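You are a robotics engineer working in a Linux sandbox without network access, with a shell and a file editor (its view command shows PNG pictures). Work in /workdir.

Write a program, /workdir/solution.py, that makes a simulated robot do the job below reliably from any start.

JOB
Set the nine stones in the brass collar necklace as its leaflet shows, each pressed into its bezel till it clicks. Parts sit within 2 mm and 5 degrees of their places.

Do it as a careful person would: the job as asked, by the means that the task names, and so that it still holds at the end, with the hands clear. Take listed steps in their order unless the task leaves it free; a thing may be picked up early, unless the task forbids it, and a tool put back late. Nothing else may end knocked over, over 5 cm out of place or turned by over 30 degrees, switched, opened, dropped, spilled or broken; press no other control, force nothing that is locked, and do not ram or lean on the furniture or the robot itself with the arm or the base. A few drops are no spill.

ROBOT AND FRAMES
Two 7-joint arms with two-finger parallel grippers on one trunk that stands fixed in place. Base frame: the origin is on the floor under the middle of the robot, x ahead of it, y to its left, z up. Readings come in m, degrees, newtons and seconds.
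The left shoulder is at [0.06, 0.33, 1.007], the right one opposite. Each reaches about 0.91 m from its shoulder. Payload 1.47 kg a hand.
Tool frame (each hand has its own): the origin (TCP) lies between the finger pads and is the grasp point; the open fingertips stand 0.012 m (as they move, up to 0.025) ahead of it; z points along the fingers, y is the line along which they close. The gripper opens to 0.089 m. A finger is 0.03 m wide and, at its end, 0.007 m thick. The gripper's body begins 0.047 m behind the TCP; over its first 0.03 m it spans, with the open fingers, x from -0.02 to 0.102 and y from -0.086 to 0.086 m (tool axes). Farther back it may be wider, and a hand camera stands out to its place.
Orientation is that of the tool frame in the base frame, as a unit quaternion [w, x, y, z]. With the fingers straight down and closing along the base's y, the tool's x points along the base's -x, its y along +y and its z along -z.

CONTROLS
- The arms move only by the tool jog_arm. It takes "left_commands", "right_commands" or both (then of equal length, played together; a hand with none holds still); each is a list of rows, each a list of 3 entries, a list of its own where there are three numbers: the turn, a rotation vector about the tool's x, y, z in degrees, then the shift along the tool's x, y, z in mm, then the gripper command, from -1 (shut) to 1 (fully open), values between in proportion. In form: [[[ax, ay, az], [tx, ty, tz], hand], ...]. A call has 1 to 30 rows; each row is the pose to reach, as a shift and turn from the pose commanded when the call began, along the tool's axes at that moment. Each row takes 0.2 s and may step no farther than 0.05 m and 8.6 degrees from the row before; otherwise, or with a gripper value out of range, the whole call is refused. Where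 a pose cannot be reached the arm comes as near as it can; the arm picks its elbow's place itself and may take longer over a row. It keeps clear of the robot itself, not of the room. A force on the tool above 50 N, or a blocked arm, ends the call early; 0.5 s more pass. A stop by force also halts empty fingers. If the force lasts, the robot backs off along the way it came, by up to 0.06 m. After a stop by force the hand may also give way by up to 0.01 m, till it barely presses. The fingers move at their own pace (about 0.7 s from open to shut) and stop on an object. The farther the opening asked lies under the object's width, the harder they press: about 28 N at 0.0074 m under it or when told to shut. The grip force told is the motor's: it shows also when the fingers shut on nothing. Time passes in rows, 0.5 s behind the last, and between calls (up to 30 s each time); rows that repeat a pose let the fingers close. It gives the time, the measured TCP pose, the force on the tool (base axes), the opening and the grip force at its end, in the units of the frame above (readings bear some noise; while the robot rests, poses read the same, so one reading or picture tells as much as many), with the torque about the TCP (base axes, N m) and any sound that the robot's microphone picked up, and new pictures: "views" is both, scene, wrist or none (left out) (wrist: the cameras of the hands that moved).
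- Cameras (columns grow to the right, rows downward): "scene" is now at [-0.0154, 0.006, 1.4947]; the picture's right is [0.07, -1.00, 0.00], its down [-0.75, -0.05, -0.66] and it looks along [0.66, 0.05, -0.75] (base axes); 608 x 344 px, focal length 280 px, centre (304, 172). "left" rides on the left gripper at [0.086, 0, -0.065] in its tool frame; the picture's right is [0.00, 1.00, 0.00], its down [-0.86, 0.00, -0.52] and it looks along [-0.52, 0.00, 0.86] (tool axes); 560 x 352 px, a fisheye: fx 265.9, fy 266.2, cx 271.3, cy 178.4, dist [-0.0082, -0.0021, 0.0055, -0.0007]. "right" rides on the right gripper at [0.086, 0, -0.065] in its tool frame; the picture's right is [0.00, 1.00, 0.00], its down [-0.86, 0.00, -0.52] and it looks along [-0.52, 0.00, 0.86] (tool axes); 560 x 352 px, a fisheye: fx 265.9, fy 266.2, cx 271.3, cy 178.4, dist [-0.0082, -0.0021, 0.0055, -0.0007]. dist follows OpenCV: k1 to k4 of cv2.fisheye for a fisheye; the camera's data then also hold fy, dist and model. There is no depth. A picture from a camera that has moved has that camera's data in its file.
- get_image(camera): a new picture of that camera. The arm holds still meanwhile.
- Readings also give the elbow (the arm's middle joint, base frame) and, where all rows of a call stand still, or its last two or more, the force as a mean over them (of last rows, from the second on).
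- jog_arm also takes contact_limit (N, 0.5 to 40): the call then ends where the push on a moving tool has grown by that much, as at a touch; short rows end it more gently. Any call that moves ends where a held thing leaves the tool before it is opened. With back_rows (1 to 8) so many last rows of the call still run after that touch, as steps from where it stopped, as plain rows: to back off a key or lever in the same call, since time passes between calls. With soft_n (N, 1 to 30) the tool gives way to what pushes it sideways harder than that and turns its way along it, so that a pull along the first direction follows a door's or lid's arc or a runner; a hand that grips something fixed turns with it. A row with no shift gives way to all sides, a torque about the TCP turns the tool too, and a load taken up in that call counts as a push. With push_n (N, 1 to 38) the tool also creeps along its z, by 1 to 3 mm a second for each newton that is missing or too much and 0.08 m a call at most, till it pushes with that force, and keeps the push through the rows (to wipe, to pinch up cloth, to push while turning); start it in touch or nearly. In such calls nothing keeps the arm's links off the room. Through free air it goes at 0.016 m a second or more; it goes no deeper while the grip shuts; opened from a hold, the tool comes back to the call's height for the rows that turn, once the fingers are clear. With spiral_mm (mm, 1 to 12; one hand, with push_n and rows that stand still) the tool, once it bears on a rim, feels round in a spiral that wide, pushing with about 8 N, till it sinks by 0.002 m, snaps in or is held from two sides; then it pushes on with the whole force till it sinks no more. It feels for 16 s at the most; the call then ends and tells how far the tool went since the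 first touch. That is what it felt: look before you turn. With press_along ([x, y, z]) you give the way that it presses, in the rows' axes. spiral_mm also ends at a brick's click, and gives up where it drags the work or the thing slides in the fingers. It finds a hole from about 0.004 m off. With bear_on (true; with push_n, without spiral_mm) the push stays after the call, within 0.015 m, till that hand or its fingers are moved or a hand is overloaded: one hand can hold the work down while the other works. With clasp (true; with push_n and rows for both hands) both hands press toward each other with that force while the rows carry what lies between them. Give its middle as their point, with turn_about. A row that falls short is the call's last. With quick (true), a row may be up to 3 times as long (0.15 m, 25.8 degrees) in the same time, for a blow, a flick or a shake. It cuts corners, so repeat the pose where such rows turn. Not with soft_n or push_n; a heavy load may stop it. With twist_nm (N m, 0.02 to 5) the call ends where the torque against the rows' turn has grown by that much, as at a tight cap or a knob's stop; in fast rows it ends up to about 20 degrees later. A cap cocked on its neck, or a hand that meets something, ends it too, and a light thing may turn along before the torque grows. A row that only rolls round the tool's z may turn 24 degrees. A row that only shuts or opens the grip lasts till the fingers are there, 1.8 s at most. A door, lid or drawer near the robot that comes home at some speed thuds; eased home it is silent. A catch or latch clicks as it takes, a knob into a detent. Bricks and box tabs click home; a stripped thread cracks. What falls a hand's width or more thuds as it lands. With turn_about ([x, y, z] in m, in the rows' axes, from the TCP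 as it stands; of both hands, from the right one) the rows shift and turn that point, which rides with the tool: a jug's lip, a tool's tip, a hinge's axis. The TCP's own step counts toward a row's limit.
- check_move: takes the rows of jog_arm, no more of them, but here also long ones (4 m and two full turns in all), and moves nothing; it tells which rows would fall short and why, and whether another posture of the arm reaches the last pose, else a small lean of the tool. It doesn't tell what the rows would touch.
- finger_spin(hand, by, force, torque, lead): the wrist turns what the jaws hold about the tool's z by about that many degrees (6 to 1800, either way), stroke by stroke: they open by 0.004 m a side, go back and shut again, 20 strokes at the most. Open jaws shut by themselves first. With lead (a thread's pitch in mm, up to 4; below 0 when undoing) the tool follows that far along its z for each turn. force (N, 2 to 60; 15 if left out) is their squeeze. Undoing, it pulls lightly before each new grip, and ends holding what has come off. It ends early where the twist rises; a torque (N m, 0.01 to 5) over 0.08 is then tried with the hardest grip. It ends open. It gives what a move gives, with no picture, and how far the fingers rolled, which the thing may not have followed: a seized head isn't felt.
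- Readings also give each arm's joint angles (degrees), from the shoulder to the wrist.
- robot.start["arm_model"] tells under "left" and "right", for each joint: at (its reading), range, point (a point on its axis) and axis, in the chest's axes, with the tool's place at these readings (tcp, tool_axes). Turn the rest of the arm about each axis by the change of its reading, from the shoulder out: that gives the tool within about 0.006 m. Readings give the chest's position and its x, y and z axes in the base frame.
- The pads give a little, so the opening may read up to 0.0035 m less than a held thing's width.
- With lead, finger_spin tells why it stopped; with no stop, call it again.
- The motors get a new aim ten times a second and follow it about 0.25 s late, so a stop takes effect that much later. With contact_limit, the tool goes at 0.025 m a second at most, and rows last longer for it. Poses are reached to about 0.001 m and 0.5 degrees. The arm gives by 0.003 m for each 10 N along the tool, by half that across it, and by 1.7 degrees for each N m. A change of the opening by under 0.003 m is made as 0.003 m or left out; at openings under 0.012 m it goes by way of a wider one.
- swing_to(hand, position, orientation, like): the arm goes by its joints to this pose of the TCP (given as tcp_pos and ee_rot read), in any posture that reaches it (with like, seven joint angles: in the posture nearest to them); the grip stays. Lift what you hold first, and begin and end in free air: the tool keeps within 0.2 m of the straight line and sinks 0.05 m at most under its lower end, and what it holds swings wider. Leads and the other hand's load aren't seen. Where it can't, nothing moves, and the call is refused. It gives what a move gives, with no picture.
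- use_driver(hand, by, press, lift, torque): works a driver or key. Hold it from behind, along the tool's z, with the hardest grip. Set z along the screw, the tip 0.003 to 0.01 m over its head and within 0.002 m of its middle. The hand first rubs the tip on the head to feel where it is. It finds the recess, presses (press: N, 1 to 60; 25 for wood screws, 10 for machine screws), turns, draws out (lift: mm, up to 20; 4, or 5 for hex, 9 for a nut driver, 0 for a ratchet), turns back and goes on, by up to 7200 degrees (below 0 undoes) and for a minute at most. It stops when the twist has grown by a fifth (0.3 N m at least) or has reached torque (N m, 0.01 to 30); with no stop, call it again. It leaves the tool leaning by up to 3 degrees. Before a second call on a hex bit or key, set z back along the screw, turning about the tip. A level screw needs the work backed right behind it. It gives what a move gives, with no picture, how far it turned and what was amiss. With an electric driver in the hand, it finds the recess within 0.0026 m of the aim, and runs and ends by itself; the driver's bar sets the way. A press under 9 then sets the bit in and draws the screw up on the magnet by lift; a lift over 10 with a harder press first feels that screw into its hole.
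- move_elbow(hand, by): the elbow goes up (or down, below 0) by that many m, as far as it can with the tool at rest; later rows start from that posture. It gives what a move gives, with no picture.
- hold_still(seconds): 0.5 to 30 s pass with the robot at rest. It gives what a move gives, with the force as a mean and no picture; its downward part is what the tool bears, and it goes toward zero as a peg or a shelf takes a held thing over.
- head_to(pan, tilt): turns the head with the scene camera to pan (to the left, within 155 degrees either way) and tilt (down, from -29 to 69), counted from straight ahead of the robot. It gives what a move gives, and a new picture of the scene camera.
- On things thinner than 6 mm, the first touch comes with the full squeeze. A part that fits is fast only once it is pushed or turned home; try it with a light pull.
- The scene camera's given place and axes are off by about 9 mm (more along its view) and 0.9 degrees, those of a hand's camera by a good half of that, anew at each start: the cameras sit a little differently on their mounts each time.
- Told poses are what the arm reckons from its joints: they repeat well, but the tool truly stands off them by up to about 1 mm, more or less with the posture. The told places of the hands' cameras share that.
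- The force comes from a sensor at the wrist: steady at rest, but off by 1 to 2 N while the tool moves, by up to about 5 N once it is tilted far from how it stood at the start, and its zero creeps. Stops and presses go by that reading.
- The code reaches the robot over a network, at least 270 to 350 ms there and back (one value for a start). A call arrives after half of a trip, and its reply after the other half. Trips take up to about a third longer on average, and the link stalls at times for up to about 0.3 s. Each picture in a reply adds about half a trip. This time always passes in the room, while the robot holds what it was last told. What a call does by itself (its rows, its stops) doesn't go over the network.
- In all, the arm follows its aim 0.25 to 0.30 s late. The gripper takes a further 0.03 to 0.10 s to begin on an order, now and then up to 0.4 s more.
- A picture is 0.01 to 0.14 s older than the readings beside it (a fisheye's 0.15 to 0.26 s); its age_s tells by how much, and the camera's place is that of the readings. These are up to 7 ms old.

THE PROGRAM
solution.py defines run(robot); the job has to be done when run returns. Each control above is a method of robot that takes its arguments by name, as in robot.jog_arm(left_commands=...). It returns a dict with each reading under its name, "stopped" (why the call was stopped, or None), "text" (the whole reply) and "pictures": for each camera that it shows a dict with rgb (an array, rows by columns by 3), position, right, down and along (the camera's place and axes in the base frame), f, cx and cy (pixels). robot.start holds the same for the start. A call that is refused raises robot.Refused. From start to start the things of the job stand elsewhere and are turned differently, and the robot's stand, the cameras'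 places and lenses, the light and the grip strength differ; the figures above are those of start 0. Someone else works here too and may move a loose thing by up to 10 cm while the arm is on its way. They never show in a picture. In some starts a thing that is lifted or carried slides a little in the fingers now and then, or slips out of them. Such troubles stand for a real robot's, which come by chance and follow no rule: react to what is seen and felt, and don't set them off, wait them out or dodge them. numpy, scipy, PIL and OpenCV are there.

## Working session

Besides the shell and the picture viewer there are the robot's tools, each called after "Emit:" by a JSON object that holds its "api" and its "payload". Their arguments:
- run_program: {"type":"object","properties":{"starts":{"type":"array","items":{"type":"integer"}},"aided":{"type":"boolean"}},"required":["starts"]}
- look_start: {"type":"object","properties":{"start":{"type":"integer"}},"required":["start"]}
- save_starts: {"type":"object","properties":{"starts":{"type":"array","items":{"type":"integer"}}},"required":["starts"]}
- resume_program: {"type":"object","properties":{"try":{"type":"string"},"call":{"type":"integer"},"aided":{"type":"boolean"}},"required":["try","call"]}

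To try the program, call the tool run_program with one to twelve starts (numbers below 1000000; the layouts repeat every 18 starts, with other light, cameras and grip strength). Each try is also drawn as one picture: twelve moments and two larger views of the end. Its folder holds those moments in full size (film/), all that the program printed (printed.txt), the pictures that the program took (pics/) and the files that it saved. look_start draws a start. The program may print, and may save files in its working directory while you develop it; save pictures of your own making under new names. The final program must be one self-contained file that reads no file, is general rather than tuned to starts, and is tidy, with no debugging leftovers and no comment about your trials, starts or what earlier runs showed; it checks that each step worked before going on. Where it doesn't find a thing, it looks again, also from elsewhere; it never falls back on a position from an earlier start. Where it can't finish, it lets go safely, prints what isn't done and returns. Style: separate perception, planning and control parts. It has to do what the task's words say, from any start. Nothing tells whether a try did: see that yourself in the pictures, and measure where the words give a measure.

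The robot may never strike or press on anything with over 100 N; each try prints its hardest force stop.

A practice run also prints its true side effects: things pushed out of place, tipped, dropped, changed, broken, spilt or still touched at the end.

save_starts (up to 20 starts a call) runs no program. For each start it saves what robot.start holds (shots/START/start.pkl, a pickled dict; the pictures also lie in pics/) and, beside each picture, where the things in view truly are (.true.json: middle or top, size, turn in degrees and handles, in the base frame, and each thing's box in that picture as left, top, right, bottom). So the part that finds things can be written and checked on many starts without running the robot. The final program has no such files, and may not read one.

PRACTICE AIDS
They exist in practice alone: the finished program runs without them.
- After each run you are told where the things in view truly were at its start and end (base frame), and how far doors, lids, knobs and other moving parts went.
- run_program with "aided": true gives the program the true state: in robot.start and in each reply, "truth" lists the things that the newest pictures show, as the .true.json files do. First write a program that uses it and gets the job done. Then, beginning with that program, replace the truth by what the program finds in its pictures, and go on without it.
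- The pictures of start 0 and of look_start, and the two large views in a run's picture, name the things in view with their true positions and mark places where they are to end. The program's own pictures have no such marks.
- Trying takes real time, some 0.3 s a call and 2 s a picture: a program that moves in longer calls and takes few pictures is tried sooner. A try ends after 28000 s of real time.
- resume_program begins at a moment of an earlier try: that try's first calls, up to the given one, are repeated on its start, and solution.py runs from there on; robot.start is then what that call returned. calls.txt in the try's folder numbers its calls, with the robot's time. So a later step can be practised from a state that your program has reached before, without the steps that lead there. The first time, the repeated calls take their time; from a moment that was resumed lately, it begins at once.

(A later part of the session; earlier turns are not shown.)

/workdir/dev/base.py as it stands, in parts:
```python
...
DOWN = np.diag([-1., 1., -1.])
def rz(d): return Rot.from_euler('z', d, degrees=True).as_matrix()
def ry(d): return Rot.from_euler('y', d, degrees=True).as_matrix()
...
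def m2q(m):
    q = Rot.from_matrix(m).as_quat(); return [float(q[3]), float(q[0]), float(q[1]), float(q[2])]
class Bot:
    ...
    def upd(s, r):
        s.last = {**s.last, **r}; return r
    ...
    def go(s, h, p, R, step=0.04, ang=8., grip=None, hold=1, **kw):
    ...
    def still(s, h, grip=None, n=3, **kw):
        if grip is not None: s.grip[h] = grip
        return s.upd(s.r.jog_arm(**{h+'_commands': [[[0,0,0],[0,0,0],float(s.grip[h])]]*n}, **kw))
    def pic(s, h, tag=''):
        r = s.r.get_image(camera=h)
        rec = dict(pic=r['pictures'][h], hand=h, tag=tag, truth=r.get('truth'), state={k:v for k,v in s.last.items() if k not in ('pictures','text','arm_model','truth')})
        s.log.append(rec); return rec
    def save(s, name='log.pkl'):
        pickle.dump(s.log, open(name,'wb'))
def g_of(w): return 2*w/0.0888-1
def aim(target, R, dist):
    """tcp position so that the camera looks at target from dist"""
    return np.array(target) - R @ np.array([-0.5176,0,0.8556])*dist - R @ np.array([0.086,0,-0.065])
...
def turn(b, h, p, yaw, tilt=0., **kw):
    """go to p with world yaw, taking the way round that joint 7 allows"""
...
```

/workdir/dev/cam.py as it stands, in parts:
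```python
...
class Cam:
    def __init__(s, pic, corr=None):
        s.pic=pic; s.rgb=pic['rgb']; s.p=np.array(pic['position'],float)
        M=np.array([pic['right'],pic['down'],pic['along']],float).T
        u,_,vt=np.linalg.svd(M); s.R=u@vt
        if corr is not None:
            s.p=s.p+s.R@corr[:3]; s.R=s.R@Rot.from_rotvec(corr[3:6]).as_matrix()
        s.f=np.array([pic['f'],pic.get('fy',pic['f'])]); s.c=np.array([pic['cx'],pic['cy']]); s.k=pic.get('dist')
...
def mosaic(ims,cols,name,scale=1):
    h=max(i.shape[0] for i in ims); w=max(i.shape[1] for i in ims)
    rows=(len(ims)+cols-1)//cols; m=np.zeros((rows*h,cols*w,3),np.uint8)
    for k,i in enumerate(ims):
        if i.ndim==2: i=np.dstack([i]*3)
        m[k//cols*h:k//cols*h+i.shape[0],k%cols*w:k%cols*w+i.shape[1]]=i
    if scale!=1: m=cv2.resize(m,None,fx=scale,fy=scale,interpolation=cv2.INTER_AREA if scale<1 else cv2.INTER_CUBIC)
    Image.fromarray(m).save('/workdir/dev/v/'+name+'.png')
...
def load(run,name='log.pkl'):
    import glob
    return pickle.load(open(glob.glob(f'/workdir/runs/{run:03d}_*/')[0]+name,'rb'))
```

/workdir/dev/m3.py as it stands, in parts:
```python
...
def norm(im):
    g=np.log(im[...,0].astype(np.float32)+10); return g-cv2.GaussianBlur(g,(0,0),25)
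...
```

View /workdir/dev/v/a.png

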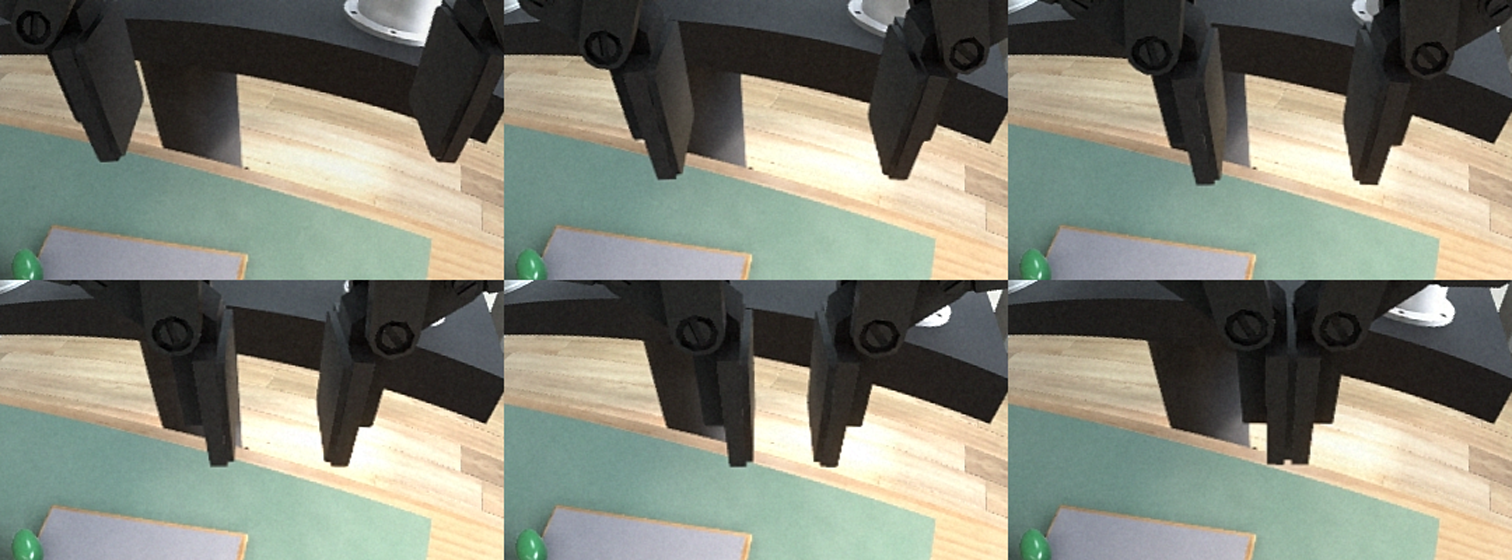

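```bash
cd /workdir; mkdir -p src; cat > src/a_head.py <<'EOF'
"""Set the nine stones in the brass collar necklace, in the order of its leaflet.

Parts: knowledge of the things, perception, planning, control, and the job itself.
Lengths are in metres and angles in degrees, unless a name says otherwise.
"""
from dataclasses import dataclass

import cv2
import numpy as np
from scipy import ndimage
from scipy.spatial.transform import Rotation

MM = 0.001
UP = np.array([0.0, 0.0, 1.0])


def rot_z(angle):
    return Rotation.from_euler("z", angle, degrees=True).as_matrix()


def rot_y(angle):
    return Rotation.from_euler("y", angle, degrees=True).as_matrix()


def rot_vec(radians):
    return Rotation.from_rotvec(radians).as_matrix()


def unit(v):
    return v / (np.linalg.norm(v, axis=-1, keepdims=True) + 1e-12)


def wrap(angle, period=360.0):
    return (angle + period / 2) % period - period / 2


def heading(v):
    return np.degrees(np.arctan2(v[1], v[0]))


@dataclass
class Pose:
    """A frame in the base frame: its origin and, as columns, its axes."""
    origin: np.ndarray
    axes: np.ndarray

    def place(self, points):
        return np.asarray(points) @ self.axes.T + self.origin

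    def local(self, points):
        return (np.asarray(points) - self.origin) @ self.axes

    def times(self, other):
        return Pose(self.place(other.origin), self.axes @ other.axes)

    def inverse(self):
        return Pose(-self.origin @ self.axes, self.axes.T)

    def nudged(self, step):
        """Shifted by step[:3] and turned about its origin by step[3:6] (radians), in base axes."""
        return Pose(self.origin + step[:3], rot_vec(step[3:6]) @ self.axes)

    def shifted(self, shift):
        return Pose(self.origin + shift, self.axes)

    @property
    def yaw(self):
        return heading(self.axes[:, 1]) - 90.0

    @property
    def tilt(self):
        return np.degrees(np.arccos(np.clip(self.axes[2, 2], -1, 1)))


EOF
cat > src/b_things.py <<'EOF'
# ======================================================================================
# The things: sizes and shapes
# ======================================================================================

TABLE_Z = 0.740
BOARD_HEIGHT = 6 * MM
PLATE_HEIGHT = 32 * MM          # top of the collar's plate over the table

# The collar's frame lies in the top of the plate, at the middle of its arc; y points to the opening.
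ARC_RADIUS = 97.4 * MM
ARC_END = 101.0
PLATE_THICKNESS = 0.2 * MM
BLOCK_CENTRE = np.array([0.0, -39.4 * MM])
BLOCK_HALF = np.array([135 * MM, 87.5 * MM])


def plate_half_width(angle):
    return (16.2 + 6.5 * np.exp(-(angle / 17.2) ** 2)) * MM


def on_arc(angle, radius=ARC_RADIUS):
    a = np.radians(angle)
    return np.stack([radius * np.sin(a), -radius * np.cos(a), np.zeros_like(a * radius)], -1)


def plate_outline():
    """Points round the plate's edge and their outward normals."""
    angles = np.arange(-98.0, 98.1, 2.0)
    points, normals = [], []
    for side in (1, -1):
        here, ahead = (on_arc(a, ARC_RADIUS + side * plate_half_width(a)) for a in (angles, angles + 0.01))
        points.append(here)
        normals.append(side * np.cross(unit(ahead - here), UP))
        radii = ARC_RADIUS + np.linspace(-13, 13, 9) * MM
        points.append(on_arc(np.full(9, side * ARC_END), radii))
        normals.append(np.tile(unit(on_arc(side * (ARC_END + 90.0))), (9, 1)))
    return np.vstack(points), np.vstack(normals)


EOF
cat > src/c_vision.py <<'EOF'
# ======================================================================================
# Perception
# ======================================================================================

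class View:
    """A picture with its camera; `mount` corrects the told camera pose (shift, turn; camera axes)."""

    def __init__(self, picture, mount=np.zeros(6)):
        u, _, vt = np.linalg.svd(np.array([picture["right"], picture["down"], picture["along"]], float).T)
        self.told = Pose(np.array(picture["position"], float), u @ vt)
        self.rgb = np.asarray(picture["rgb"]).astype(np.float32)
        self.focal = np.array([picture["f"], picture.get("fy", picture["f"])], float)
        self.centre = np.array([picture["cx"], picture["cy"]], float)
        self.dist = picture["dist"] if picture.get("model") == "fisheye" else None
        self.remount(mount)

    def remount(self, mount):
        self.camera = self.told.times(Pose(mount[:3], rot_vec(mount[3:6])))

    def _bend(self, angle):
        k, a2 = self.dist, angle * angle
        return 1 + a2 * (k[0] + a2 * (k[1] + a2 * (k[2] + a2 * k[3])))

    def project(self, points):
        p = self.camera.local(points)
        if self.dist is None:
            return p[..., :2] / np.maximum(p[..., 2:], 1e-3) * self.focal + self.centre
        radius = np.hypot(p[..., 0], p[..., 1]) + 1e-12
        angle = np.minimum(np.arctan2(radius, p[..., 2]), 1.5)
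        return p[..., :2] * (angle * self._bend(angle) / radius)[..., None] * self.focal + self.centre

    def rays(self, pixels):
        m = (np.asarray(pixels, float) - self.centre) / self.focal
        if self.dist is None:
            return unit(np.concatenate([m, np.ones_like(m[..., :1])], -1)) @ self.camera.axes.T
        bent = np.linalg.norm(m, axis=-1, keepdims=True) + 1e-12
        angle = bent
        for _ in range(5):
            angle = bent / self._bend(angle)
        return np.concatenate([m / bent * np.sin(angle), np.cos(angle)], -1) @ self.camera.axes.T

    def on_level(self, pixels, z):
        rays = self.rays(pixels)
        return self.camera.origin + rays * ((z - self.camera.origin[2]) / rays[..., 2:])

    def shows(self, pixels, margin=3):
        height, width = self.rgb.shape[:2]
        inside = np.all((pixels > margin) & (pixels < np.array([width, height]) - 1 - margin), -1)
        if self.dist is not None:
            inside &= np.linalg.norm(pixels - [width / 2, height / 2], axis=-1) < 0.49 * width - margin
        return inside

    def sample(self, pixels, image=None):
        image = self.rgb if image is None else image
        flat = np.asarray(pixels, np.float32)
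        return cv2.remap(image, flat[..., 0], flat[..., 1], cv2.INTER_CUBIC, borderMode=cv2.BORDER_REPLICATE)


PROFILE_STEP = 0.25     # pixels between samples across an edge


def profiles(view, pixels, normals, reach):
    """Colours along each normal, and the offsets (pixels) at which they were taken."""
    offsets = np.arange(-reach, reach + 0.01, PROFILE_STEP)
    return view.sample(pixels[:, None] + normals[:, None] * offsets[:, None]), offsets


def peaks(strength, offsets):
    """Offset and height of the highest point of each row, to a fraction of a sample."""
    index = strength[:, 1:-1].argmax(1) + 1
    before, top, after = (strength[np.arange(len(index)), index + k] for k in (-1, 0, 1))
    fraction = np.clip(0.5 * (before - after) / np.minimum(before - 2 * top + after, -1e-6), -1, 1)
    return offsets[index] + fraction * PROFILE_STEP, top, index


def robust_fit(misfit, steps, prior_mean, prior_sigma, scale, rounds=3):
    """Gauss-Newton with Cauchy weights on misfit(x) (pixels), from x = 0; gives x and its covariance."""
    x = np.zeros(len(steps))
    base = misfit(x)
    slope = np.stack([(misfit(np.eye(len(x))[i] * step) - base) / step for i, step in enumerate(steps)], 1)
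    stiffness = np.diag(1 / np.asarray(prior_sigma, float) ** 2)
    for _ in range(rounds + 2):
        weight = 1 / (1 + ((base + slope @ x) / scale) ** 2) / scale ** 2
        normal = slope.T @ (slope * weight[:, None]) + stiffness
        x = np.linalg.solve(normal, stiffness @ prior_mean - slope.T @ (weight * base))
    return x, np.linalg.inv(normal)


# ---------------------------------------------------------------------------- the collar

OUTLINE, OUTLINE_NORMALS = plate_outline()


def yellowness(rgb):
    return (0.5 * (rgb[..., 0] + rgb[..., 1]) - rgb[..., 2]) / (rgb.mean(-1) + 15)


def level_grid(x_range, y_range, cell, z):
    x, y = np.meshgrid(np.arange(*x_range, cell), np.arange(*y_range, cell))
    return np.dstack([x, y, np.full_like(x, z)])


def search_collar(view, plate_z):
    """Rough pose of the collar anywhere on the table, by its brass arc on the dark pad."""
    cell, half = 3 * MM, 162 * MM
    grid = level_grid((0.1, 1.1), (-0.65, 0.65), cell, plate_z)
    pixels = view.project(grid)
    brass = np.clip((yellowness(view.sample(pixels)) - 0.1) / 0.4, 0, 1)
    evidence = ((brass - 0.4) * view.shows(pixels)).astype(np.float32)
    patch = level_grid((-half, half + cell / 2), (-half, half + cell / 2), cell, 0.0)
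    best = (-np.inf, None)
    for yaw in np.arange(0.0, 360.0, 4.0):
        local = patch @ rot_z(yaw) + np.append(BLOCK_CENTRE, 0)
        angle = np.degrees(np.arctan2(local[..., 0], -local[..., 1]))
        depth = plate_half_width(angle) - abs(np.hypot(local[..., 0], local[..., 1]) - ARC_RADIUS)
        plate = (depth > 0) & (abs(angle) < ARC_END)
        pad = np.all(abs(local[..., :2] - BLOCK_CENTRE) < BLOCK_HALF - 4 * MM, -1) & ~plate
        template = (plate / plate.sum() - pad / pad.sum()).astype(np.float32)
        _, score, _, (column, row) = cv2.minMaxLoc(cv2.matchTemplate(evidence, template, cv2.TM_CCORR))
        if score > best[0]:
            middle = grid[row + len(patch) // 2, column + len(patch) // 2]
            best = (score, Pose(middle - rot_z(yaw) @ np.append(BLOCK_CENTRE, 0), rot_z(yaw)))
    return best[1] if best[0] > 0.2 else None


def plate_edges(view, collar, reach):
    """Where the picture has brass-to-pad edges near the outline: model points, pixels, normals."""
    points = OUTLINE.copy()
    facing = ((collar.local(view.camera.origin) - points) * OUTLINE_NORMALS).sum(1) > 0
    points[facing, 2] -= PLATE_THICKNESS
    pixels = view.project(collar.place(points))
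    along = unit(view.project(collar.place(points + np.cross(UP, OUTLINE_NORMALS) * 1e-4)) - pixels)
    normals = along[:, ::-1] * [-1, 1]
    colours, offsets = profiles(view, pixels, normals, reach + 2)
    brass = colours @ np.array([0.75, 0.25, -0.8], np.float32)
    fall = -ndimage.gaussian_filter1d(brass, 2.5, axis=1, order=1)
    offset, height, index = peaks(fall[:, 8:-8], offsets[8:-8])
    rows = np.arange(len(index))
    inner, outer = yellowness(colours[rows, index]), yellowness(colours[rows, index + 16])
    good = view.shows(pixels) & (height > 1.5) & (inner > 0.2) & (outer < 0.6 * inner) & (outer < 0.3)
    return points[good], (pixels + normals * offset[:, None])[good], normals[good]


def edge_misfit(view, pose, edges, bias):
    points, pixels, normals = edges
    return ((view.project(pose.place(points)) - pixels) * normals).sum(1) + bias


def fit_collar(view, guess, reaches=(6, 3, 2), slack=1.0):
    """The collar's pose in one picture, and how many outline points agree with it.

    Height and tilt may leave those of the guess by `slack` times what the arm's readings can be off.
    """
    sigma = np.array([0.02, 0.02, 0.5 * MM * slack, 0.002 * slack, 0.002 * slack, 0.2, 0.3])
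    total, agreeing = np.zeros(7), 0
    for reach in reaches:
        pose = guess.nudged(total)
        edges = plate_edges(view, pose, reach)
        if len(edges[0]) < 20:
            return guess, 0
        step, _ = robust_fit(lambda x: edge_misfit(view, guess.nudged(total + x), edges, total[6] + x[6]),
                             [1e-5] * 3 + [1e-4] * 3 + [0.1], -total, sigma, max(0.3, reach / 5))
        total += step
        agreeing = int((abs(edge_misfit(view, guess.nudged(total), edges, total[6])) < 0.6).sum())
    return guess.nudged(total), agreeing


EOF
cat > dev/sol.py <<'EOF'
import glob
exec(''.join(open(f).read() for f in sorted(glob.glob('/workdir/src/[a-d]*.py'))), globals())
from cam import mosaic, crop, load
import pickle
np.set_printoptions(precision=2,suppress=True,linewidth=170)
EOF
cd dev; cat > t1.py <<'EOF'
from sol import *
import time
x=np.load('m2.npy'); mount=np.r_[x[:3]/1000,np.radians(x[3:6])]
for r in load(3)[7:10]+load(4)[:16]:
    v=View(r['pic'],mount); t=time.time(); g=search_collar(v,0.772); t1=time.time()
    if g is None: print('none'); continue
    p,n=fit_collar(v,g,(14,8,4,2,2)); print(g.origin*1000,round(g.yaw,1),p.origin*1000,round(p.yaw,2),round(p.tilt,2),n,round(t1-t,2),round(time.time()-t1,3))
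import json
for s in range(18):
    d=pickle.load(open(f'../shots/{s}/start.pkl','rb')); g=search_collar(View(d['pictures']['scene']),0.772)
    T=[t for f in glob.glob(f'../shots/{s}/pics/*.true.json') for t in json.load(open(f))['things'] if 'collar' in t['name']][0]
    print(s,(g.place([0,-0.0394,0])-T['centre'])[:2]*1000,wrap(g.yaw-T['yaw']).round(),end=' | ')
EOF
python3 t1.py
```

```text
[610.18 -39.88 772.  ] -84.0 [609.15 -40.82 772.45] -86.43 0.07 202 0.27 0.013
[607.38 -39.62 772.  ] -88.0 [609.12 -40.07 771.83] -86.24 0.2 152 0.27 0.014
[607.18 -36.88 772.  ] -84.0 [608.75 -40.77 771.57] -86.64 0.15 105 0.23 0.009
[607.38 -39.62 772.  ] -88.0 [608.72 -40.5  771.57] -86.43 0.1 199 0.21 0.009
[610.38 -39.62 772.  ] -88.0 [608.88 -40.81 772.31] -86.4 0.07 205 0.21 0.009
[607.38 -39.62 772.  ] -88.0 [608.77 -40.73 772.14] -86.37 0.03 212 0.21 0.01
[610.38 -42.62 772.  ] -88.0 [608.91 -40.99 771.98] -86.5 0.06 210 0.21 0.009
[610.18 -39.88 772.  ] -84.0 [609.07 -40.89 772.09] -86.48 0.03 212 0.21 0.009
[610.38 -42.62 772.  ] -88.0 [608.78 -40.85 771.69] -86.41 0.03 193 0.24 0.015
[610.38 -39.62 772.  ] -88.0 [609.02 -40.78 771.96] -86.45 0.15 210 0.22 0.009
[610.38 -42.62 772.  ] -88.0 [608.71 -40.9  772.18] -86.45 0.2 160 0.21 0.01
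[607.38 -42.62 772.  ] -88.0 [608.58 -40.77 771.82] -86.43 0.14 209 0.22 0.009
[610.38 -39.62 772.  ] -88.0 [608.55 -40.45 771.9 ] -86.37 0.21 185 0.21 0.009
[610.38 -39.62 772.  ] -88.0 [608.74 -40.93 771.72] -86.43 0.06 202 0.22 0.014
[610.18 -39.88 772.  ] -84.0 [608.85 -41.16 771.67] -86.45 0.05 183 0.22 0.009
[622.38  14.38 772.  ] -88.0 [621.79  13.9  771.65] -86.57 0.02 101 0.22 0.01
[621.8   13.84 772.  ] -80.0 [621.55  13.21 771.85] -86.44 0.09 127 0.22 0.009
[619.18  14.12 772.  ] -84.0 [621.57  12.8  772.02] -86.93 0.09 161 0.24 0.018
[622.18  11.12 772.  ] -84.0 [622.29  12.56 772.12] -86.72 0.03 159 0.23 0.009
0 [-5. -4.] 2.0 | 1 [5. 5.] 2.0 | 2 [ 3. -2.] 0.0 | 3 [9. 6.] 19.0 | 4 [-1. -2.] -0.0 | 5 [-22.   9.] -0.0 | 6 [-11.   9.] -1.0 | 7 [17. 19.] 0.0 | 8 [-17.   2.] -3.0 | 9 [ 3. 13.] 0.0 | 10 [1. 5.] -1.0 | 11 [17. -8.] 2.0 | 12 [-10.  15.] -1.0 | 13 [23. 12.] 2.0 | 14 [-2. 19.] -4.0 | 15 [  6. -17.] 0.0 | 16 [-11. -10.] 0.0 | 17 [1. 3.] 3.0 | 
```

```bash
cd /workdir; cat > dev/e1.py <<'EOF'
MOUNT1=np.r_[np.array([5.48,-0.31,3.36])/1000,np.radians([0.37,-0.15,0.35])]
def brief(b,h,tag=''):
    r=b.last; print(tag,np.round(np.array(r[h+'_tcp_pos'])*1000,1),r[h+'_ft_force'],r[h+'_ft_torque'],r[h+'_opening'],r[h+'_grasp_force'],r['stopped'],[l for l in r['text'].split('\n') if not l.startswith(('left','right','chest','head','time'))])
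def collar_now(b,h,guess=None,tag='c'):
    v=View(b.pic(h,tag)['pic'],MOUNT1); n=0
    if guess is not None: p,n=fit_collar(v,guess,(8,4,2,2))
    if n<50: p,n=fit_collar(v,search_collar(v,0.772),(14,8,4,2,2))
    print('collar',np.round(p.origin*1000,2),round(p.yaw,2),n); return p
def run(robot):
    b=Bot(robot); h='left'
    b.go('right',[0.4,-0.4,1.05],DOWN)
    def pick(x,y,yaw,w,z=0.746,grip=0.0055):
        turn(b,h,[x,y,0.83],yaw,grip=g_of(w+0.014)); turn(b,h,[x,y,z+grip+0.025+0.004],yaw,hold=2); turn(b,h,[x,y,z+grip+0.025],yaw,hold=2); brief(b,h,'down'); b.pic(h,'pre')
        b.still(h,-1,n=5); brief(b,h,'shut'); b.pic(h,'shut'); turn(b,h,[x,y,0.86],yaw); b.pic(h,'held')
    pick(0.5594,0.2496,-25.6+90,0.027)
    turn(b,h,[0.45,0.08,0.93],0)
    R=rz(90)@ry(-59)@DOWN
    for yaw,d in ((0,0.17),(90,0.25),(90,0.17)):
        turn(b,h,[0.45,0.08,0.93],yaw if yaw==0 else yaw)
        b.go('right',aim([0.45,0.08,0.92],rz(90)@ry(-40)@DOWN,0.3),rz(-90+180)@ry(-40)@DOWN) if False else None
    turn(b,h,[0.45,0.08,0.93],0)
    R=rz(90)@ry(-59)@DOWN
    b.go('right',[0.45,-0.25,1.0],rz(-30)@DOWN)
    print(b.last['right_joint angles'])
    r=b.upd(robot.swing_to(hand='right',position=list(aim([0.45,0.08,0.92],R,0.26)),orientation=m2q(R)))
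    b.pic('right','obs'); b.go('right',aim([0.45,0.08,0.905],R,0.165),R); b.pic('right','obs')
    b.go('right',aim([0.45,0.08,0.92],R,0.28),R); turn(b,h,[0.45,0.08,0.93],90); b.pic('right','obs')
    b.go('right',aim([0.45,0.08,0.92],R,0.45)+[0,0,0.08],R); b.pic('right','obs')
    turn(b,h,[0.53,-0.04,0.86],3.6); c=collar_now(b,h)
    for z in (0.825,0.815,0.812):
        t=c.place(on_arc(0.)); turn(b,h,[t[0],t[1],z],c.yaw+90,hold=2); brief(b,h,'hover'); c=collar_now(b,h,c)
    t=c.place(on_arc(0.)); print('target',t)
    r=b.go(h,[t[0],t[1],0.795],b.pose(h)[1],step=0.001,contact_limit=3); brief(b,h,'touch'); print(r['text']); b.pic(h,'touch')
    b.still(h); brief(b,h,'still')
    for k in range(10):
        b.upd(robot.jog_arm(left_commands=[[[0,0,0],[0,0,0.6],-1],[[0,0,0],[0,0,1.2],-1],[[0,0,0],[0,0,1.2],-1],[[0,0,0],[0,0,1.2],-1]])); brief(b,h,'push')
        if abs(b.last['left_ft_force'][2])>38 or 'click' in b.last['text']: break
    b.pic(h,'pressed'); b.still(h,g_of(0.04),n=4); brief(b,h,'open'); p,R=b.pose(h); b.go(h,p+[0,0,0.03],R); b.pic(h,'after')
    # close views of the bezels
    for yaw in (0,60,120,180,240):
        for a in (-70,-25,25,70):
            q=c.place(on_arc(float(a))); R=rz(yaw)@ry(5)@DOWN
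            p=aim([q[0],q[1],0.774],R,0.135)
            turn(b,h,p,yaw,5,grip=1); b.pic(h,'bez')
    b.save()
EOF
cat src/[a-c]*.py dev/base.py dev/e1.py > solution.py; sed -i '/for yaw,d in ((0,0.17)/,+2d' solution.py
```

```text
(no output)
```

Emit:
{"api": "run_program", "payload": {"starts": [1]}}

```text
start 1: the program ran to its end; ended at 115 s after 86 calls; force stops 0; side effects: none; picture: runs/005_start1/film.png
truly, at the start (base frame, m): brass collar on its setting block middle [0.569, -0.043, 0.758], turned -86.0 degrees; square red stone middle [0.509, 0.188, 0.753], turned 99.0 degrees; round white stone middle [0.56, -0.227, 0.753], turned -96.0 degrees; oval green stone middle [0.479, -0.236, 0.753], turned -8.0 degrees; round pink stone middle [0.625, 0.184, 0.751], turned 78.0 degrees; large purple stone middle [0.559, 0.25, 0.753], turned -25.0 degrees; round pink stone middle [0.482, -0.288, 0.753], turned 17.0 degrees; oval green stone middle [0.473, 0.166, 0.753], turned 140.0 degrees; round white stone middle [0.477, 0.254, 0.753], turned -23.0 degrees; square red stone middle [0.597, -0.235, 0.753], turned -169.0 degrees; blue stone board middle [0.575, -0.272, 0.743], turned -92.0 degrees; grey stone board middle [0.528, 0.239, 0.743], turned -79.0 degrees; necklace leaflet middle [0.826, -0.026, 0.873], turned -99.0 degrees
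truly, at the end (base frame, m): brass collar on its setting block middle [0.569, -0.043, 0.758], turned -86.0 degrees; square red stone middle [0.509, 0.188, 0.753], turned 99.0 degrees; round white stone middle [0.56, -0.227, 0.753], turned -96.0 degrees; oval green stone middle [0.479, -0.236, 0.753], turned -8.0 degrees; round pink stone middle [0.625, 0.184, 0.751], turned 78.0 degrees; large purple stone middle [0.512, -0.046, 0.78], turned -86.0 degrees; round pink stone middle [0.482, -0.288, 0.753], turned 17.0 degrees; oval green stone middle [0.473, 0.166, 0.753], turned 140.0 degrees; round white stone middle [0.477, 0.254, 0.753], turned -23.0 degrees; square red stone middle [0.597, -0.235, 0.753], turned -169.0 degrees; blue stone board middle [0.575, -0.272, 0.743], turned -92.0 degrees; necklace leaflet middle [0.826, -0.026, 0.873], turned -99.0 degrees; grey stone board middle [0.528, 0.239, 0.743], turned -79.0 degrees
in row 12 (left hand): the force on the tool changed by as much as was asked; the commanded pose now lies on the row's line, as far along as the tool got
touch [511.7 -46.8 804.4] [-0.1, 0.0, 0.2] [-0.01, 0.0, 0.0] 0.0266 27.9 stopped in row 12 (left hand): the force on the tool changed by as much as was asked; the commanded pose now lies on the row's line, as far along as the tool got ["stopped in row 12 (left hand): the force on the tool changed by as much as was asked; the commanded pose now lies on the row's line, as far along as the tool got"]
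time_s: 47.5
left_tcp_pos: [0.5117, -0.0468, 0.8044]
left_ee_rot: [-0.004, -0.03, 1.0, -0.002]
left_ft_force: [-0.1, 0.0, 0.2]
left_ft_torque: [-0.01, 0.0, 0.0]
left_opening: 0.0266
left_grasp_force: 27.9
left_joint angles: [37.8, 33.7, 2.2, 98.1, -1.0, 48.4, -136.2]
left_elbow: [0.2222, 0.202, 1.2219]
right_tcp_pos: [0.4502, -0.2702, 1.0393]
right_ee_rot: [-0.348, 0.616, -0.615, -0.347]
right_ft_force: [-0.3, -0.2, 0.2]
right_ft_torque: [0.0, -0.04, -0.06]
right_opening: 0.0888
right_grasp_force: 0.0
right_joint angles: [-116.5, 36.4, 108.4, 129.9, 26.3, 69.2, 76.3]
right_elbow: [0.0329, -0.4959, 1.2529]
left joints allow a turn about the tool's z of: [70.0, -340.0]
chest position: [-0.0001, 0.0001, 1.0071]
chest axes: [[1.0, 0.0, 0.0], [0.0, 1.0, 0.0], [0.0, 0.0, 1.0]]
head pan, tilt: [-9.8, 54.9]
stopped in row 12 (left hand): the force on the tool changed by as much as was asked; the commanded pose now lies on the row's line, as far along as the tool got
still [511.7 -46.8 804.4] [-0.4, 0.2, 0.0] [0.0, -0.04, 0.0] 0.0266 27.2 None []
push [511.7 -46.9 804.3] [-0.4, 0.5, 2.5] [0.0, 0.01, 0.0] 0.0266 28.0 None []
push [511.7 -47.  804.2] [-1.3, 0.8, 4.1] [0.04, -0.02, 0.0] 0.0266 27.7 None []
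push [511.7 -47.1 804.2] [-1.8, 1.5, 6.0] [0.06, 0.05, 0.0] 0.0266 28.2 None []
push [511.8 -47.2 804.2] [-3.7, 3.1, 9.5] [0.07, 0.05, 0.0] 0.0266 27.8 None []
push [511.8 -47.  804.2] [-4.0, 2.5, 10.7] [0.05, 0.1, 0.0] 0.0266 27.6 None []
push [511.9 -47.2 804.1] [-5.2, 4.2, 12.7] [0.12, 0.1, 0.0] 0.0266 27.7 None []
push [511.9 -47.1 804.1] [-5.7, 3.7, 14.0] [0.1, 0.13, -0.01] 0.0266 27.5 None []
push [512.  -47.3 804.1] [-6.7, 5.4, 16.0] [0.17, 0.16, -0.01] 0.0266 27.6 None []
push [512.  -47.2 804.1] [-7.2, 5.1, 17.6] [0.15, 0.19, -0.01] 0.0266 28.2 None []
push [512.  -47.2 804. ] [-8.5, 6.1, 20.8] [0.17, 0.23, 0.01] 0.0266 28.3 None []
open [511.8 -46.8 804.3] [0.2, 0.2, 0.0] [-0.03, 0.04, -0.01] 0.0396 0.1 None []
```

```bash
cd /workdir/dev; head -14 ../runs/005_start1/printed.txt | cut -c1-200; python3 -c "
from cam import *
L=load(5); print([r['tag'] for r in L])
mosaic([r['pic']['rgb'][::-1,::-1] for r in L if r['tag']=='obs'],2,'a',1.4)
mosaic([r['pic']['rgb'][::-1,::-1][40:220,170:410] for r in L if r['tag'] in ('pre','shut','held','c','touch','pressed','after')],4,'b',1.7)"
```

```text
down [559.1 249.8 777.4] [-0.1, -0.1, 0.0] [0.03, -0.01, 0.01] 0.0407 0.1 None []
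shut [559.2 249.8 777.4] [-0.1, 0.1, 0.1] [-0.01, 0.0, 0.01] 0.0266 28.0 None []
[-104.0, 28.0, 125.2, 125.6, -23.5, 73.1, -118.2]
collar [608.75 -40.77 772.25] -86.51 208
hover [511.3 -46.4 825.4] [-0.1, 0.3, -0.1] [-0.04, -0.01, 0.0] 0.0266 28.0 None []
collar [608.75 -41.08 772.21] -86.59 180
hover [511.5 -47.5 814.5] [-0.1, 0.3, -0.3] [-0.04, -0.01, 0.0] 0.0266 27.3 None []
collar [608.78 -40.91 772.05] -86.45 172
hover [512.  -46.4 812.6] [-0.2, 0.1, 0.0] [-0.01, -0.03, 0.0] 0.0266 28.2 None []
collar [608.61 -41.06 771.77] -86.81 168
target [ 0.51136266 -0.04648568  0.77175096]
STOP stopped in row 12 (left hand): the force on the tool changed by as much as was asked; the commanded pose now lies on the row's line, as far along as the tool got
touch [511.7 -46.8 804.4] [-0.1, 0.0, 0.2] [-0.01, 0.0, 0.0] 0.0266 27.9 stopped in row 12 (left hand): the force on the tool changed by as much as was asked; the commanded pose now lies on the row's 
time_s: 47.5
['pre', 'shut', 'held', 'obs', 'obs', 'obs', 'obs', 'c', 'c', 'c', 'c', 'touch', 'pressed', 'after', 'bez', 'bez', 'bez', 'bez', 'bez', 'bez', 'bez', 'bez', 'bez', 'bez', 'bez', 'bez', 'bez', 'bez', 'bez', 'bez', 'bez', 'bez', 'bez', 'bez']
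```

View /workdir/dev/v/a.png

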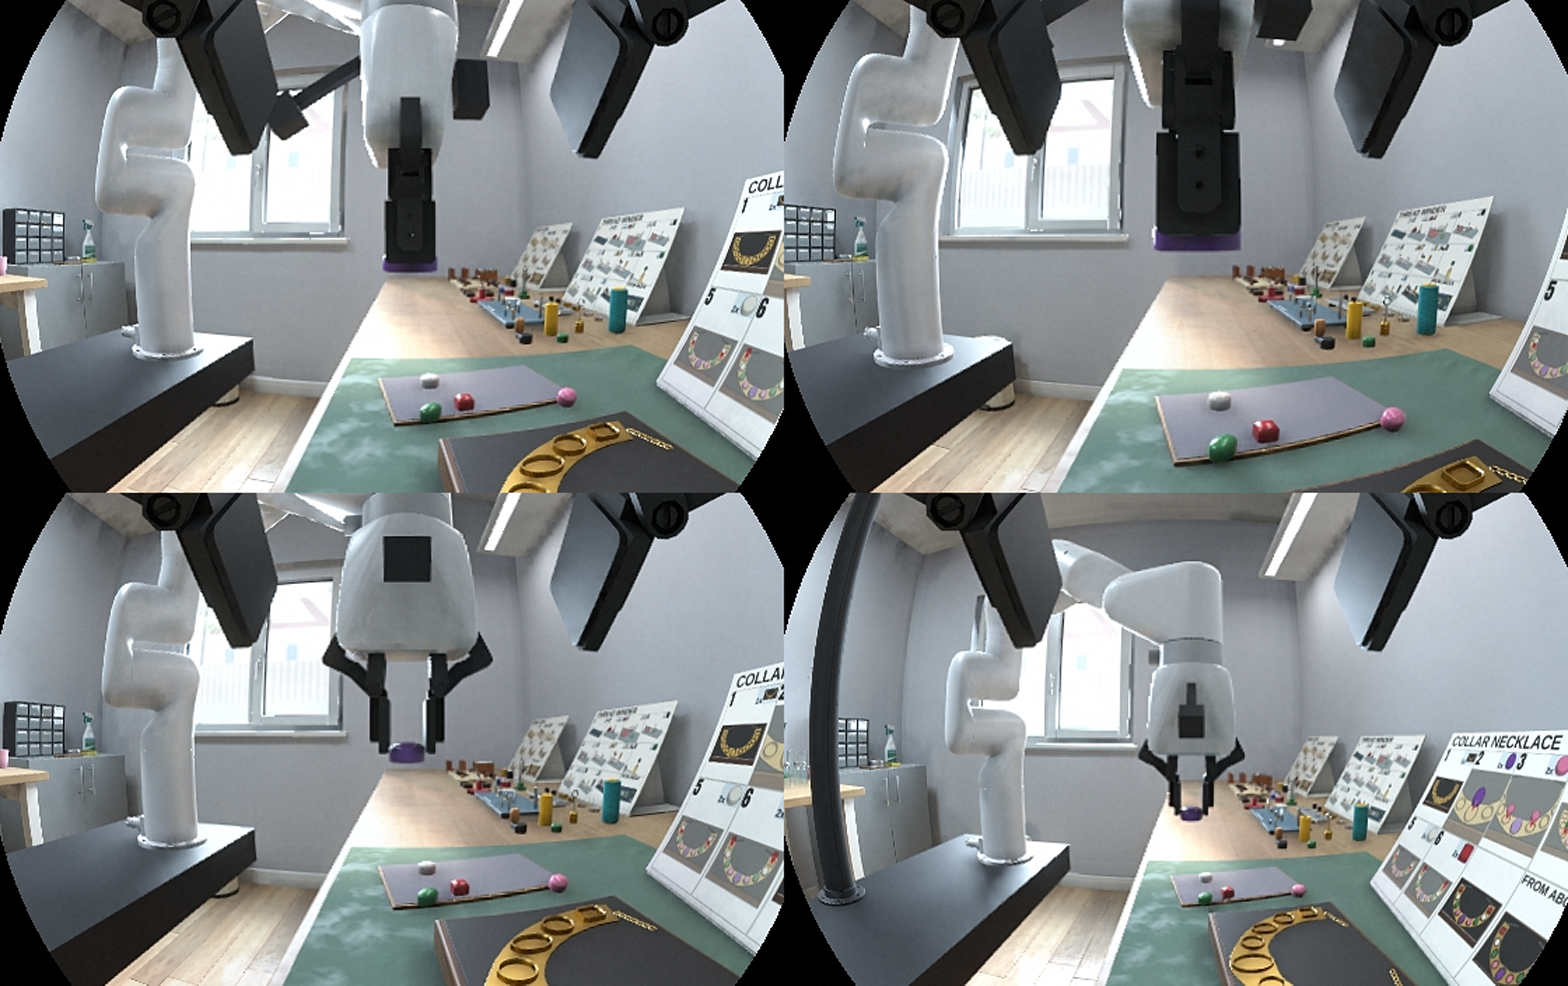

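View /workdir/dev/v/b.png

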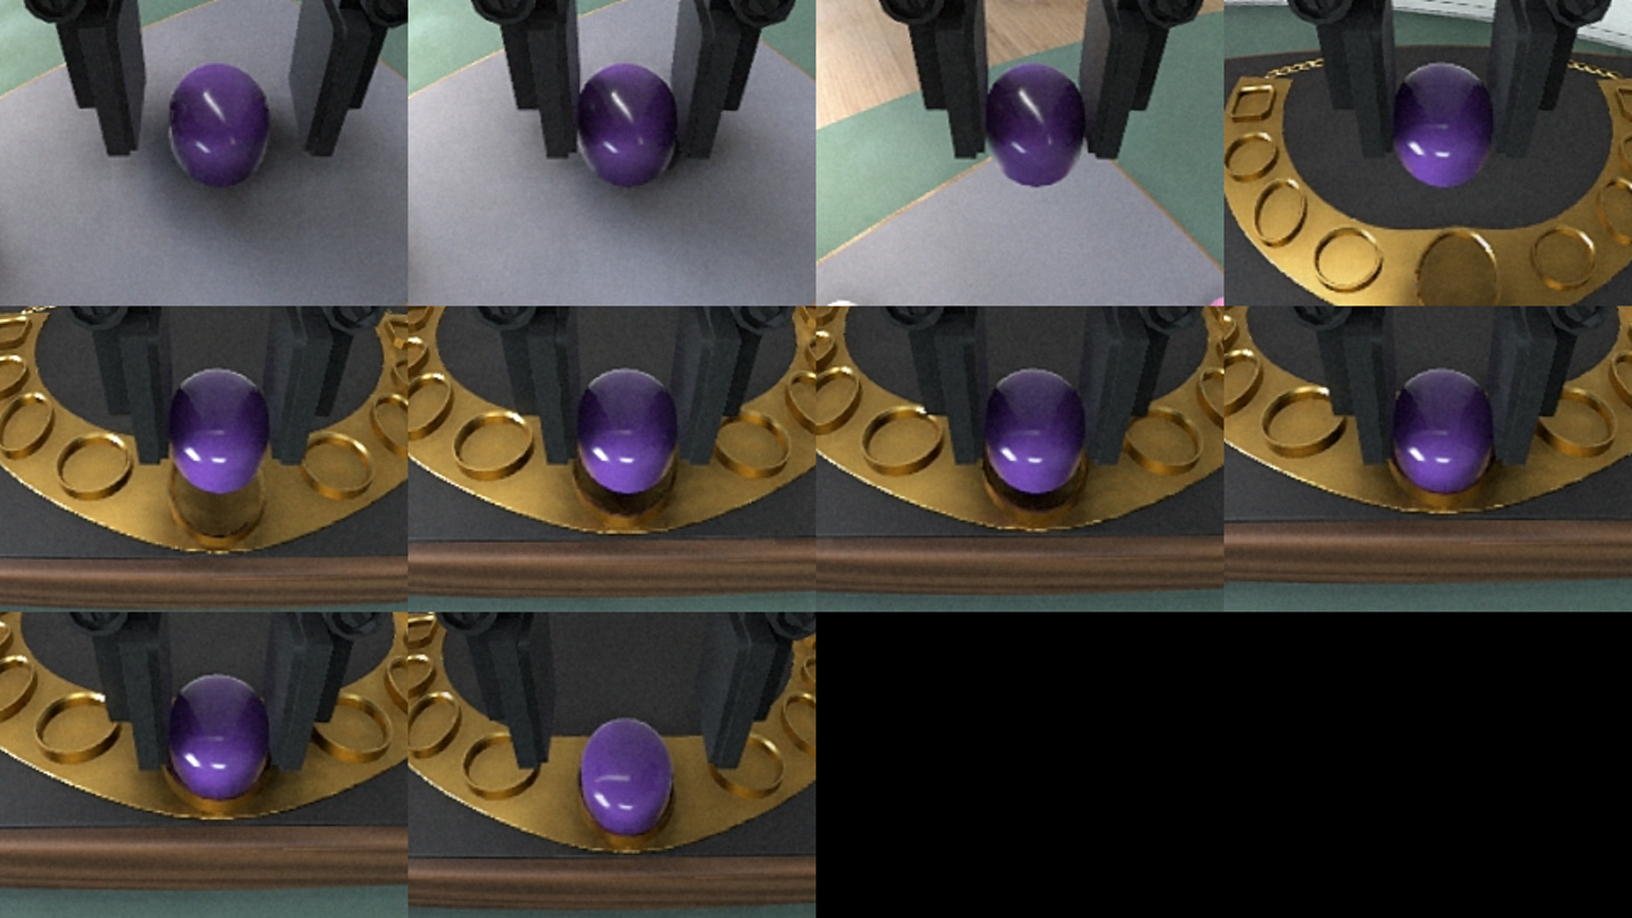

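```bash
cd /workdir; sed -n 26,46p runs/005_start1/calls.txt | tr '\n' ';'; python3 - <<'EOF'
s=open('/workdir/dev/e1.py').read()
open('/workdir/dev/e0.py','w').write(s[:s.index('def run')])
EOF
cat > dev/e2.py <<'EOF'
def run(robot):
    b=Bot(robot); h='left'; b.grip[h]=-1; brief(b,h,'start')
    for f in (10,20,26,32,38):
        b.still(h,n=8,push_n=f,bear_on=True); brief(b,h,'push%d'%f)
    b.pic(h,'pressed')
    for k in range(4):
        b.upd(robot.jog_arm(left_commands=[[[0,0,0],[0,0,0.6],-1],[[0,0,0],[0,0,1.2],-1],[[0,0,0],[0,0,1.2],-1],[[0,0,0],[0,0,1.2],-1]])); brief(b,h,'push')
    b.pic(h,'pressed')
    p,R=b.pose(h); b.go(h,p+[0,0,0.0],R); brief(b,h,'x')
    b.still(h,g_of(0.04),n=4); brief(b,h,'open'); p,R=b.pose(h); b.go(h,p+[0,0,0.03],R); b.pic(h,'after'); brief(b,h)
    b.save()
EOF
cat src/[a-c]*.py dev/base.py dev/e0.py dev/e2.py > solution.py
```

```text
26 41.9 s jog_arm;27 42.2 s get_image;28 43.8 s jog_arm;29 44.1 s get_image;30 47.5 s jog_arm;31 47.8 s get_image;32 49.4 s jog_arm;33 51.0 s jog_arm;34 52.7 s jog_arm;35 54.4 s jog_arm;36 56.0 s jog_arm;37 57.7 s jog_arm;38 59.3 s jog_arm;39 61.0 s jog_arm;40 62.6 s jog_arm;41 64.3 s jog_arm;42 65.9 s jog_arm;43 66.2 s get_image;44 69.0 s jog_arm;45 70.3 s jog_arm;46 70.6 s get_image;
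```

Emit:
{"api": "resume_program", "payload": {"try": "runs/005_start1", "call": 32, "aided": true}}

```text
start 1: the program ran to its end; ended at 74 s after 15 calls; force stops 1, the hardest at 51 N; side effects: none; picture: runs/006_start1/film.png
truly, at the start (base frame, m): brass collar on its setting block middle [0.569, -0.043, 0.758], turned -86.0 degrees; square red stone middle [0.509, 0.188, 0.753], turned 99.0 degrees; round white stone middle [0.56, -0.227, 0.753], turned -96.0 degrees; oval green stone middle [0.479, -0.236, 0.753], turned -8.0 degrees; round pink stone middle [0.625, 0.184, 0.751], turned 78.0 degrees; large purple stone middle [0.559, 0.25, 0.753], turned -25.0 degrees; round pink stone middle [0.482, -0.288, 0.753], turned 17.0 degrees; oval green stone middle [0.473, 0.166, 0.753], turned 140.0 degrees; round white stone middle [0.477, 0.254, 0.753], turned -23.0 degrees; square red stone middle [0.597, -0.235, 0.753], turned -169.0 degrees; blue stone board middle [0.575, -0.272, 0.743], turned -92.0 degrees; grey stone board middle [0.528, 0.239, 0.743], turned -79.0 degrees; necklace leaflet middle [0.826, -0.026, 0.873], turned -99.0 degrees
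truly, at the end (base frame, m): brass collar on its setting block middle [0.569, -0.043, 0.758], turned -86.0 degrees; square red stone middle [0.509, 0.188, 0.753], turned 99.0 degrees; round white stone middle [0.56, -0.227, 0.753], turned -96.0 degrees; oval green stone middle [0.479, -0.236, 0.753], turned -8.0 degrees; round pink stone middle [0.625, 0.184, 0.751], turned 78.0 degrees; large purple stone middle [0.511, -0.047, 0.779], turned -86.0 degrees; round pink stone middle [0.482, -0.288, 0.753], turned 17.0 degrees; oval green stone middle [0.473, 0.166, 0.753], turned 140.0 degrees; round white stone middle [0.477, 0.254, 0.753], turned -23.0 degrees; square red stone middle [0.597, -0.235, 0.753], turned -169.0 degrees; blue stone board middle [0.575, -0.272, 0.743], turned -92.0 degrees; grey stone board middle [0.528, 0.239, 0.743], turned -79.0 degrees; necklace leaflet middle [0.826, -0.026, 0.873], turned -99.0 degrees
start [511.7 -46.9 804.4] [-0.4, 0.2, 0.0] [0.0, -0.04, 0.0] 0.0266 28.7 None []
push10 [511.9 -47.2 804.2] [-4.7, 2.9, 10.0] [0.08, 0.08, 0.0] 0.0266 27.8 None []
push20 [512.  -47.3 804. ] [-9.2, 6.9, 20.3] [0.16, 0.23, 0.01] 0.0266 27.8 None []
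push26 [511.4 -47.1 803. ] [-12.1, 10.0, 26.3] [0.29, 0.27, 0.0] 0.0266 27.7 None ['heard: snap']
push32 [511.8 -47.  801.3] [-12.8, 11.7, 32.5] [0.29, 0.36, 0.01] 0.0266 27.8 None []
push38 [511.9 -47.  801.3] [-15.2, 13.9, 37.6] [0.31, 0.44, 0.01] 0.0266 28.3 None []
push [511.9 -47.  801.3] [-16.4, 14.4, 39.2] [0.36, 0.4, 0.0] 0.0266 28.0 None []
push [511.9 -47.  801.3] [-18.0, 15.9, 42.5] [0.36, 0.43, -0.01] 0.0266 28.2 None []
push [512.  -47.  801.3] [-4.3, 2.6, 5.0] [-0.01, 0.06, 0.01] 0.0266 28.1 stopped in row 3 (left hand): the force on the tool passed its limit at 51 N (the readings are from after the stop); the commanded pose is now the measured one ['stops so far: 1, the hardest at 51 N', 'stopped in row 3 (left hand): the force on the tool passed its limit at 51 N (the readings are from after the stop); the commanded pose is now the measured one']
push [512.  -47.  801.3] [-3.9, 2.8, 5.6] [-0.04, 0.09, 0.0] 0.0266 28.1 None ['stops so far: 1, the hardest at 51 N']
x [512.  -47.  801.3] [-4.0, 3.0, 5.7] [-0.07, 0.08, 0.01] 0.0266 27.9 None ['stops so far: 1, the hardest at 51 N']
open [512.  -46.9 801.4] [0.4, 0.4, 0.2] [-0.07, 0.06, 0.0] 0.0396 0.1 None ['stops so far: 1, the hardest at 51 N']
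 [512.8 -47.5 829.5] [0.1, 0.1, -0.1] [-0.01, 0.02, 0.0] 0.0396 0.1 None ['stops so far: 1, the hardest at 51 N']
```

```bash
cd /workdir
cd dev; cat > m5.py <<'EOF'
from sol import *
from scipy.optimize import minimize
x=np.load('m2.npy'); mount=np.r_[x[:3]/1000,np.radians(x[3:6])]
V=[]
for r in [r for r in load(5) if r['tag']=='bez']+load(4)[:16]+load(3)[7:10]:
    v=View(r['pic'],mount); p,n=fit_collar(v,search_collar(v,0.772),(14,8,4,2,2),slack=1); 
    if n>110: V.append((v,p,np.log(v.rgb[...,0]+8)))
print(len(V))
def ring(kind,off,n=60):
    t=np.radians(np.arange(n)*360/n+3)
    if kind=='red':
        s=np.linspace(-6,6,n//4); P=[];N=[]
        for a in range(4): R=rot_z(90*a); P.append(np.c_[np.full(len(s),9+off),s,0*s]@R.T); N.append(np.tile(R[:,0],(len(s),1)))
        return np.vstack(P)*MM,np.vstack(N)
    a,b={'purple':(13.5,19),'pink':(11,11),'white':(11,11),'green':(9,13.5)}[kind]
    N=unit(np.c_[np.cos(t)/a,np.sin(t)/b,0*t]); return (np.c_[a*np.cos(t),b*np.sin(t),0*t]+N*off)*MM,N
def score(kind,c,off,z,inner,views):
    P,N=ring(kind,off); P=P+np.r_[c,z]*MM; tot=0;cnt=0
    for v,p,g in views:
        d=p.local(v.camera.origin)-P; dist=np.linalg.norm(d,axis=1); f=(unit(d)*N).sum(1)*(-1 if inner else 1)
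        k=(f>0.35)&(dist<0.17)
        if not k.any(): continue
        u=v.project(p.place(P[k])); t=unit(v.project(p.place(P[k]+np.cross(UP,N[k])*1e-4))-u); n=t[:,::-1]*[-1,1]
        s=ndimage.map_coordinates(g,np.stack([u+n*.6,u-n*.6]).transpose(2,0,1)[::-1],order=1)
        tot+=np.sqrt(abs(s[0]-s[1])+.02)[v.shows(u)].sum(); cnt+=v.shows(u).sum()
    return tot/max(cnt,1)
if __name__=='__main__':
  for kind,a in (('pink',24.7),('green',46.5),('white',68),('red',90),('purple',0)):
    for sg in ((1,-1) if a else (1,)):
        views=V if a else V[-18:]
        c=on_arc(sg*a)[:2]/MM
        def f(q): return -(score(kind,q[:2],q[2],0,False,views)+score(kind,q[:2],q[2],q[4],False,views)+score(kind,q[:2],q[3],q[4],True,views)+score(kind,q[:2],q[3],0,True,views))
        q0=np.r_[c,1.4,0.3,4]
        r=minimize(f,q0,method='Nelder-Mead',options=dict(initial_simplex=np.vstack([q0,q0+np.eye(5)*.4]),xatol=.02,fatol=1e-4))
        q=r.x; print(kind,q,'R %.2f ang %.2f'%(np.hypot(*q[:2]),np.degrees(np.arctan2(q[0],-q[1]))),round(r.fun,3))
EOF
time python3 m5.py
```

```text
33
pink [ 40.46 -88.59   1.74   0.09   4.06] R 97.39 ang 24.55 -2.121
pink [-40.48 -88.66   2.     0.36   4.67] R 97.46 ang -24.54 -2.221
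green [ 70.34 -67.54   2.09   0.47   5.04] R 97.51 ang 46.17 -1.935
green [-70.28 -67.6    2.05   0.38   4.58] R 97.51 ang -46.11 -2.566
white [ 90.08 -37.74   2.22   0.6    4.98] R 97.67 ang 67.27 -1.822
white [-89.49 -37.84   1.77   0.82   4.62] R 97.16 ang -67.08 -2.528
red [97.9  -0.53  1.31 -0.68  4.39] R 97.90 ang 89.69 -1.421
red [-97.95  -0.28   2.35  -0.37   3.59] R 97.95 ang -89.84 -2.265
purple [ -0.09 -97.47   1.83  -0.03   4.21] R 97.47 ang -0.06 -2.049
real	0m28.901s
user	0m28.467s
sys	0m0.616s
```

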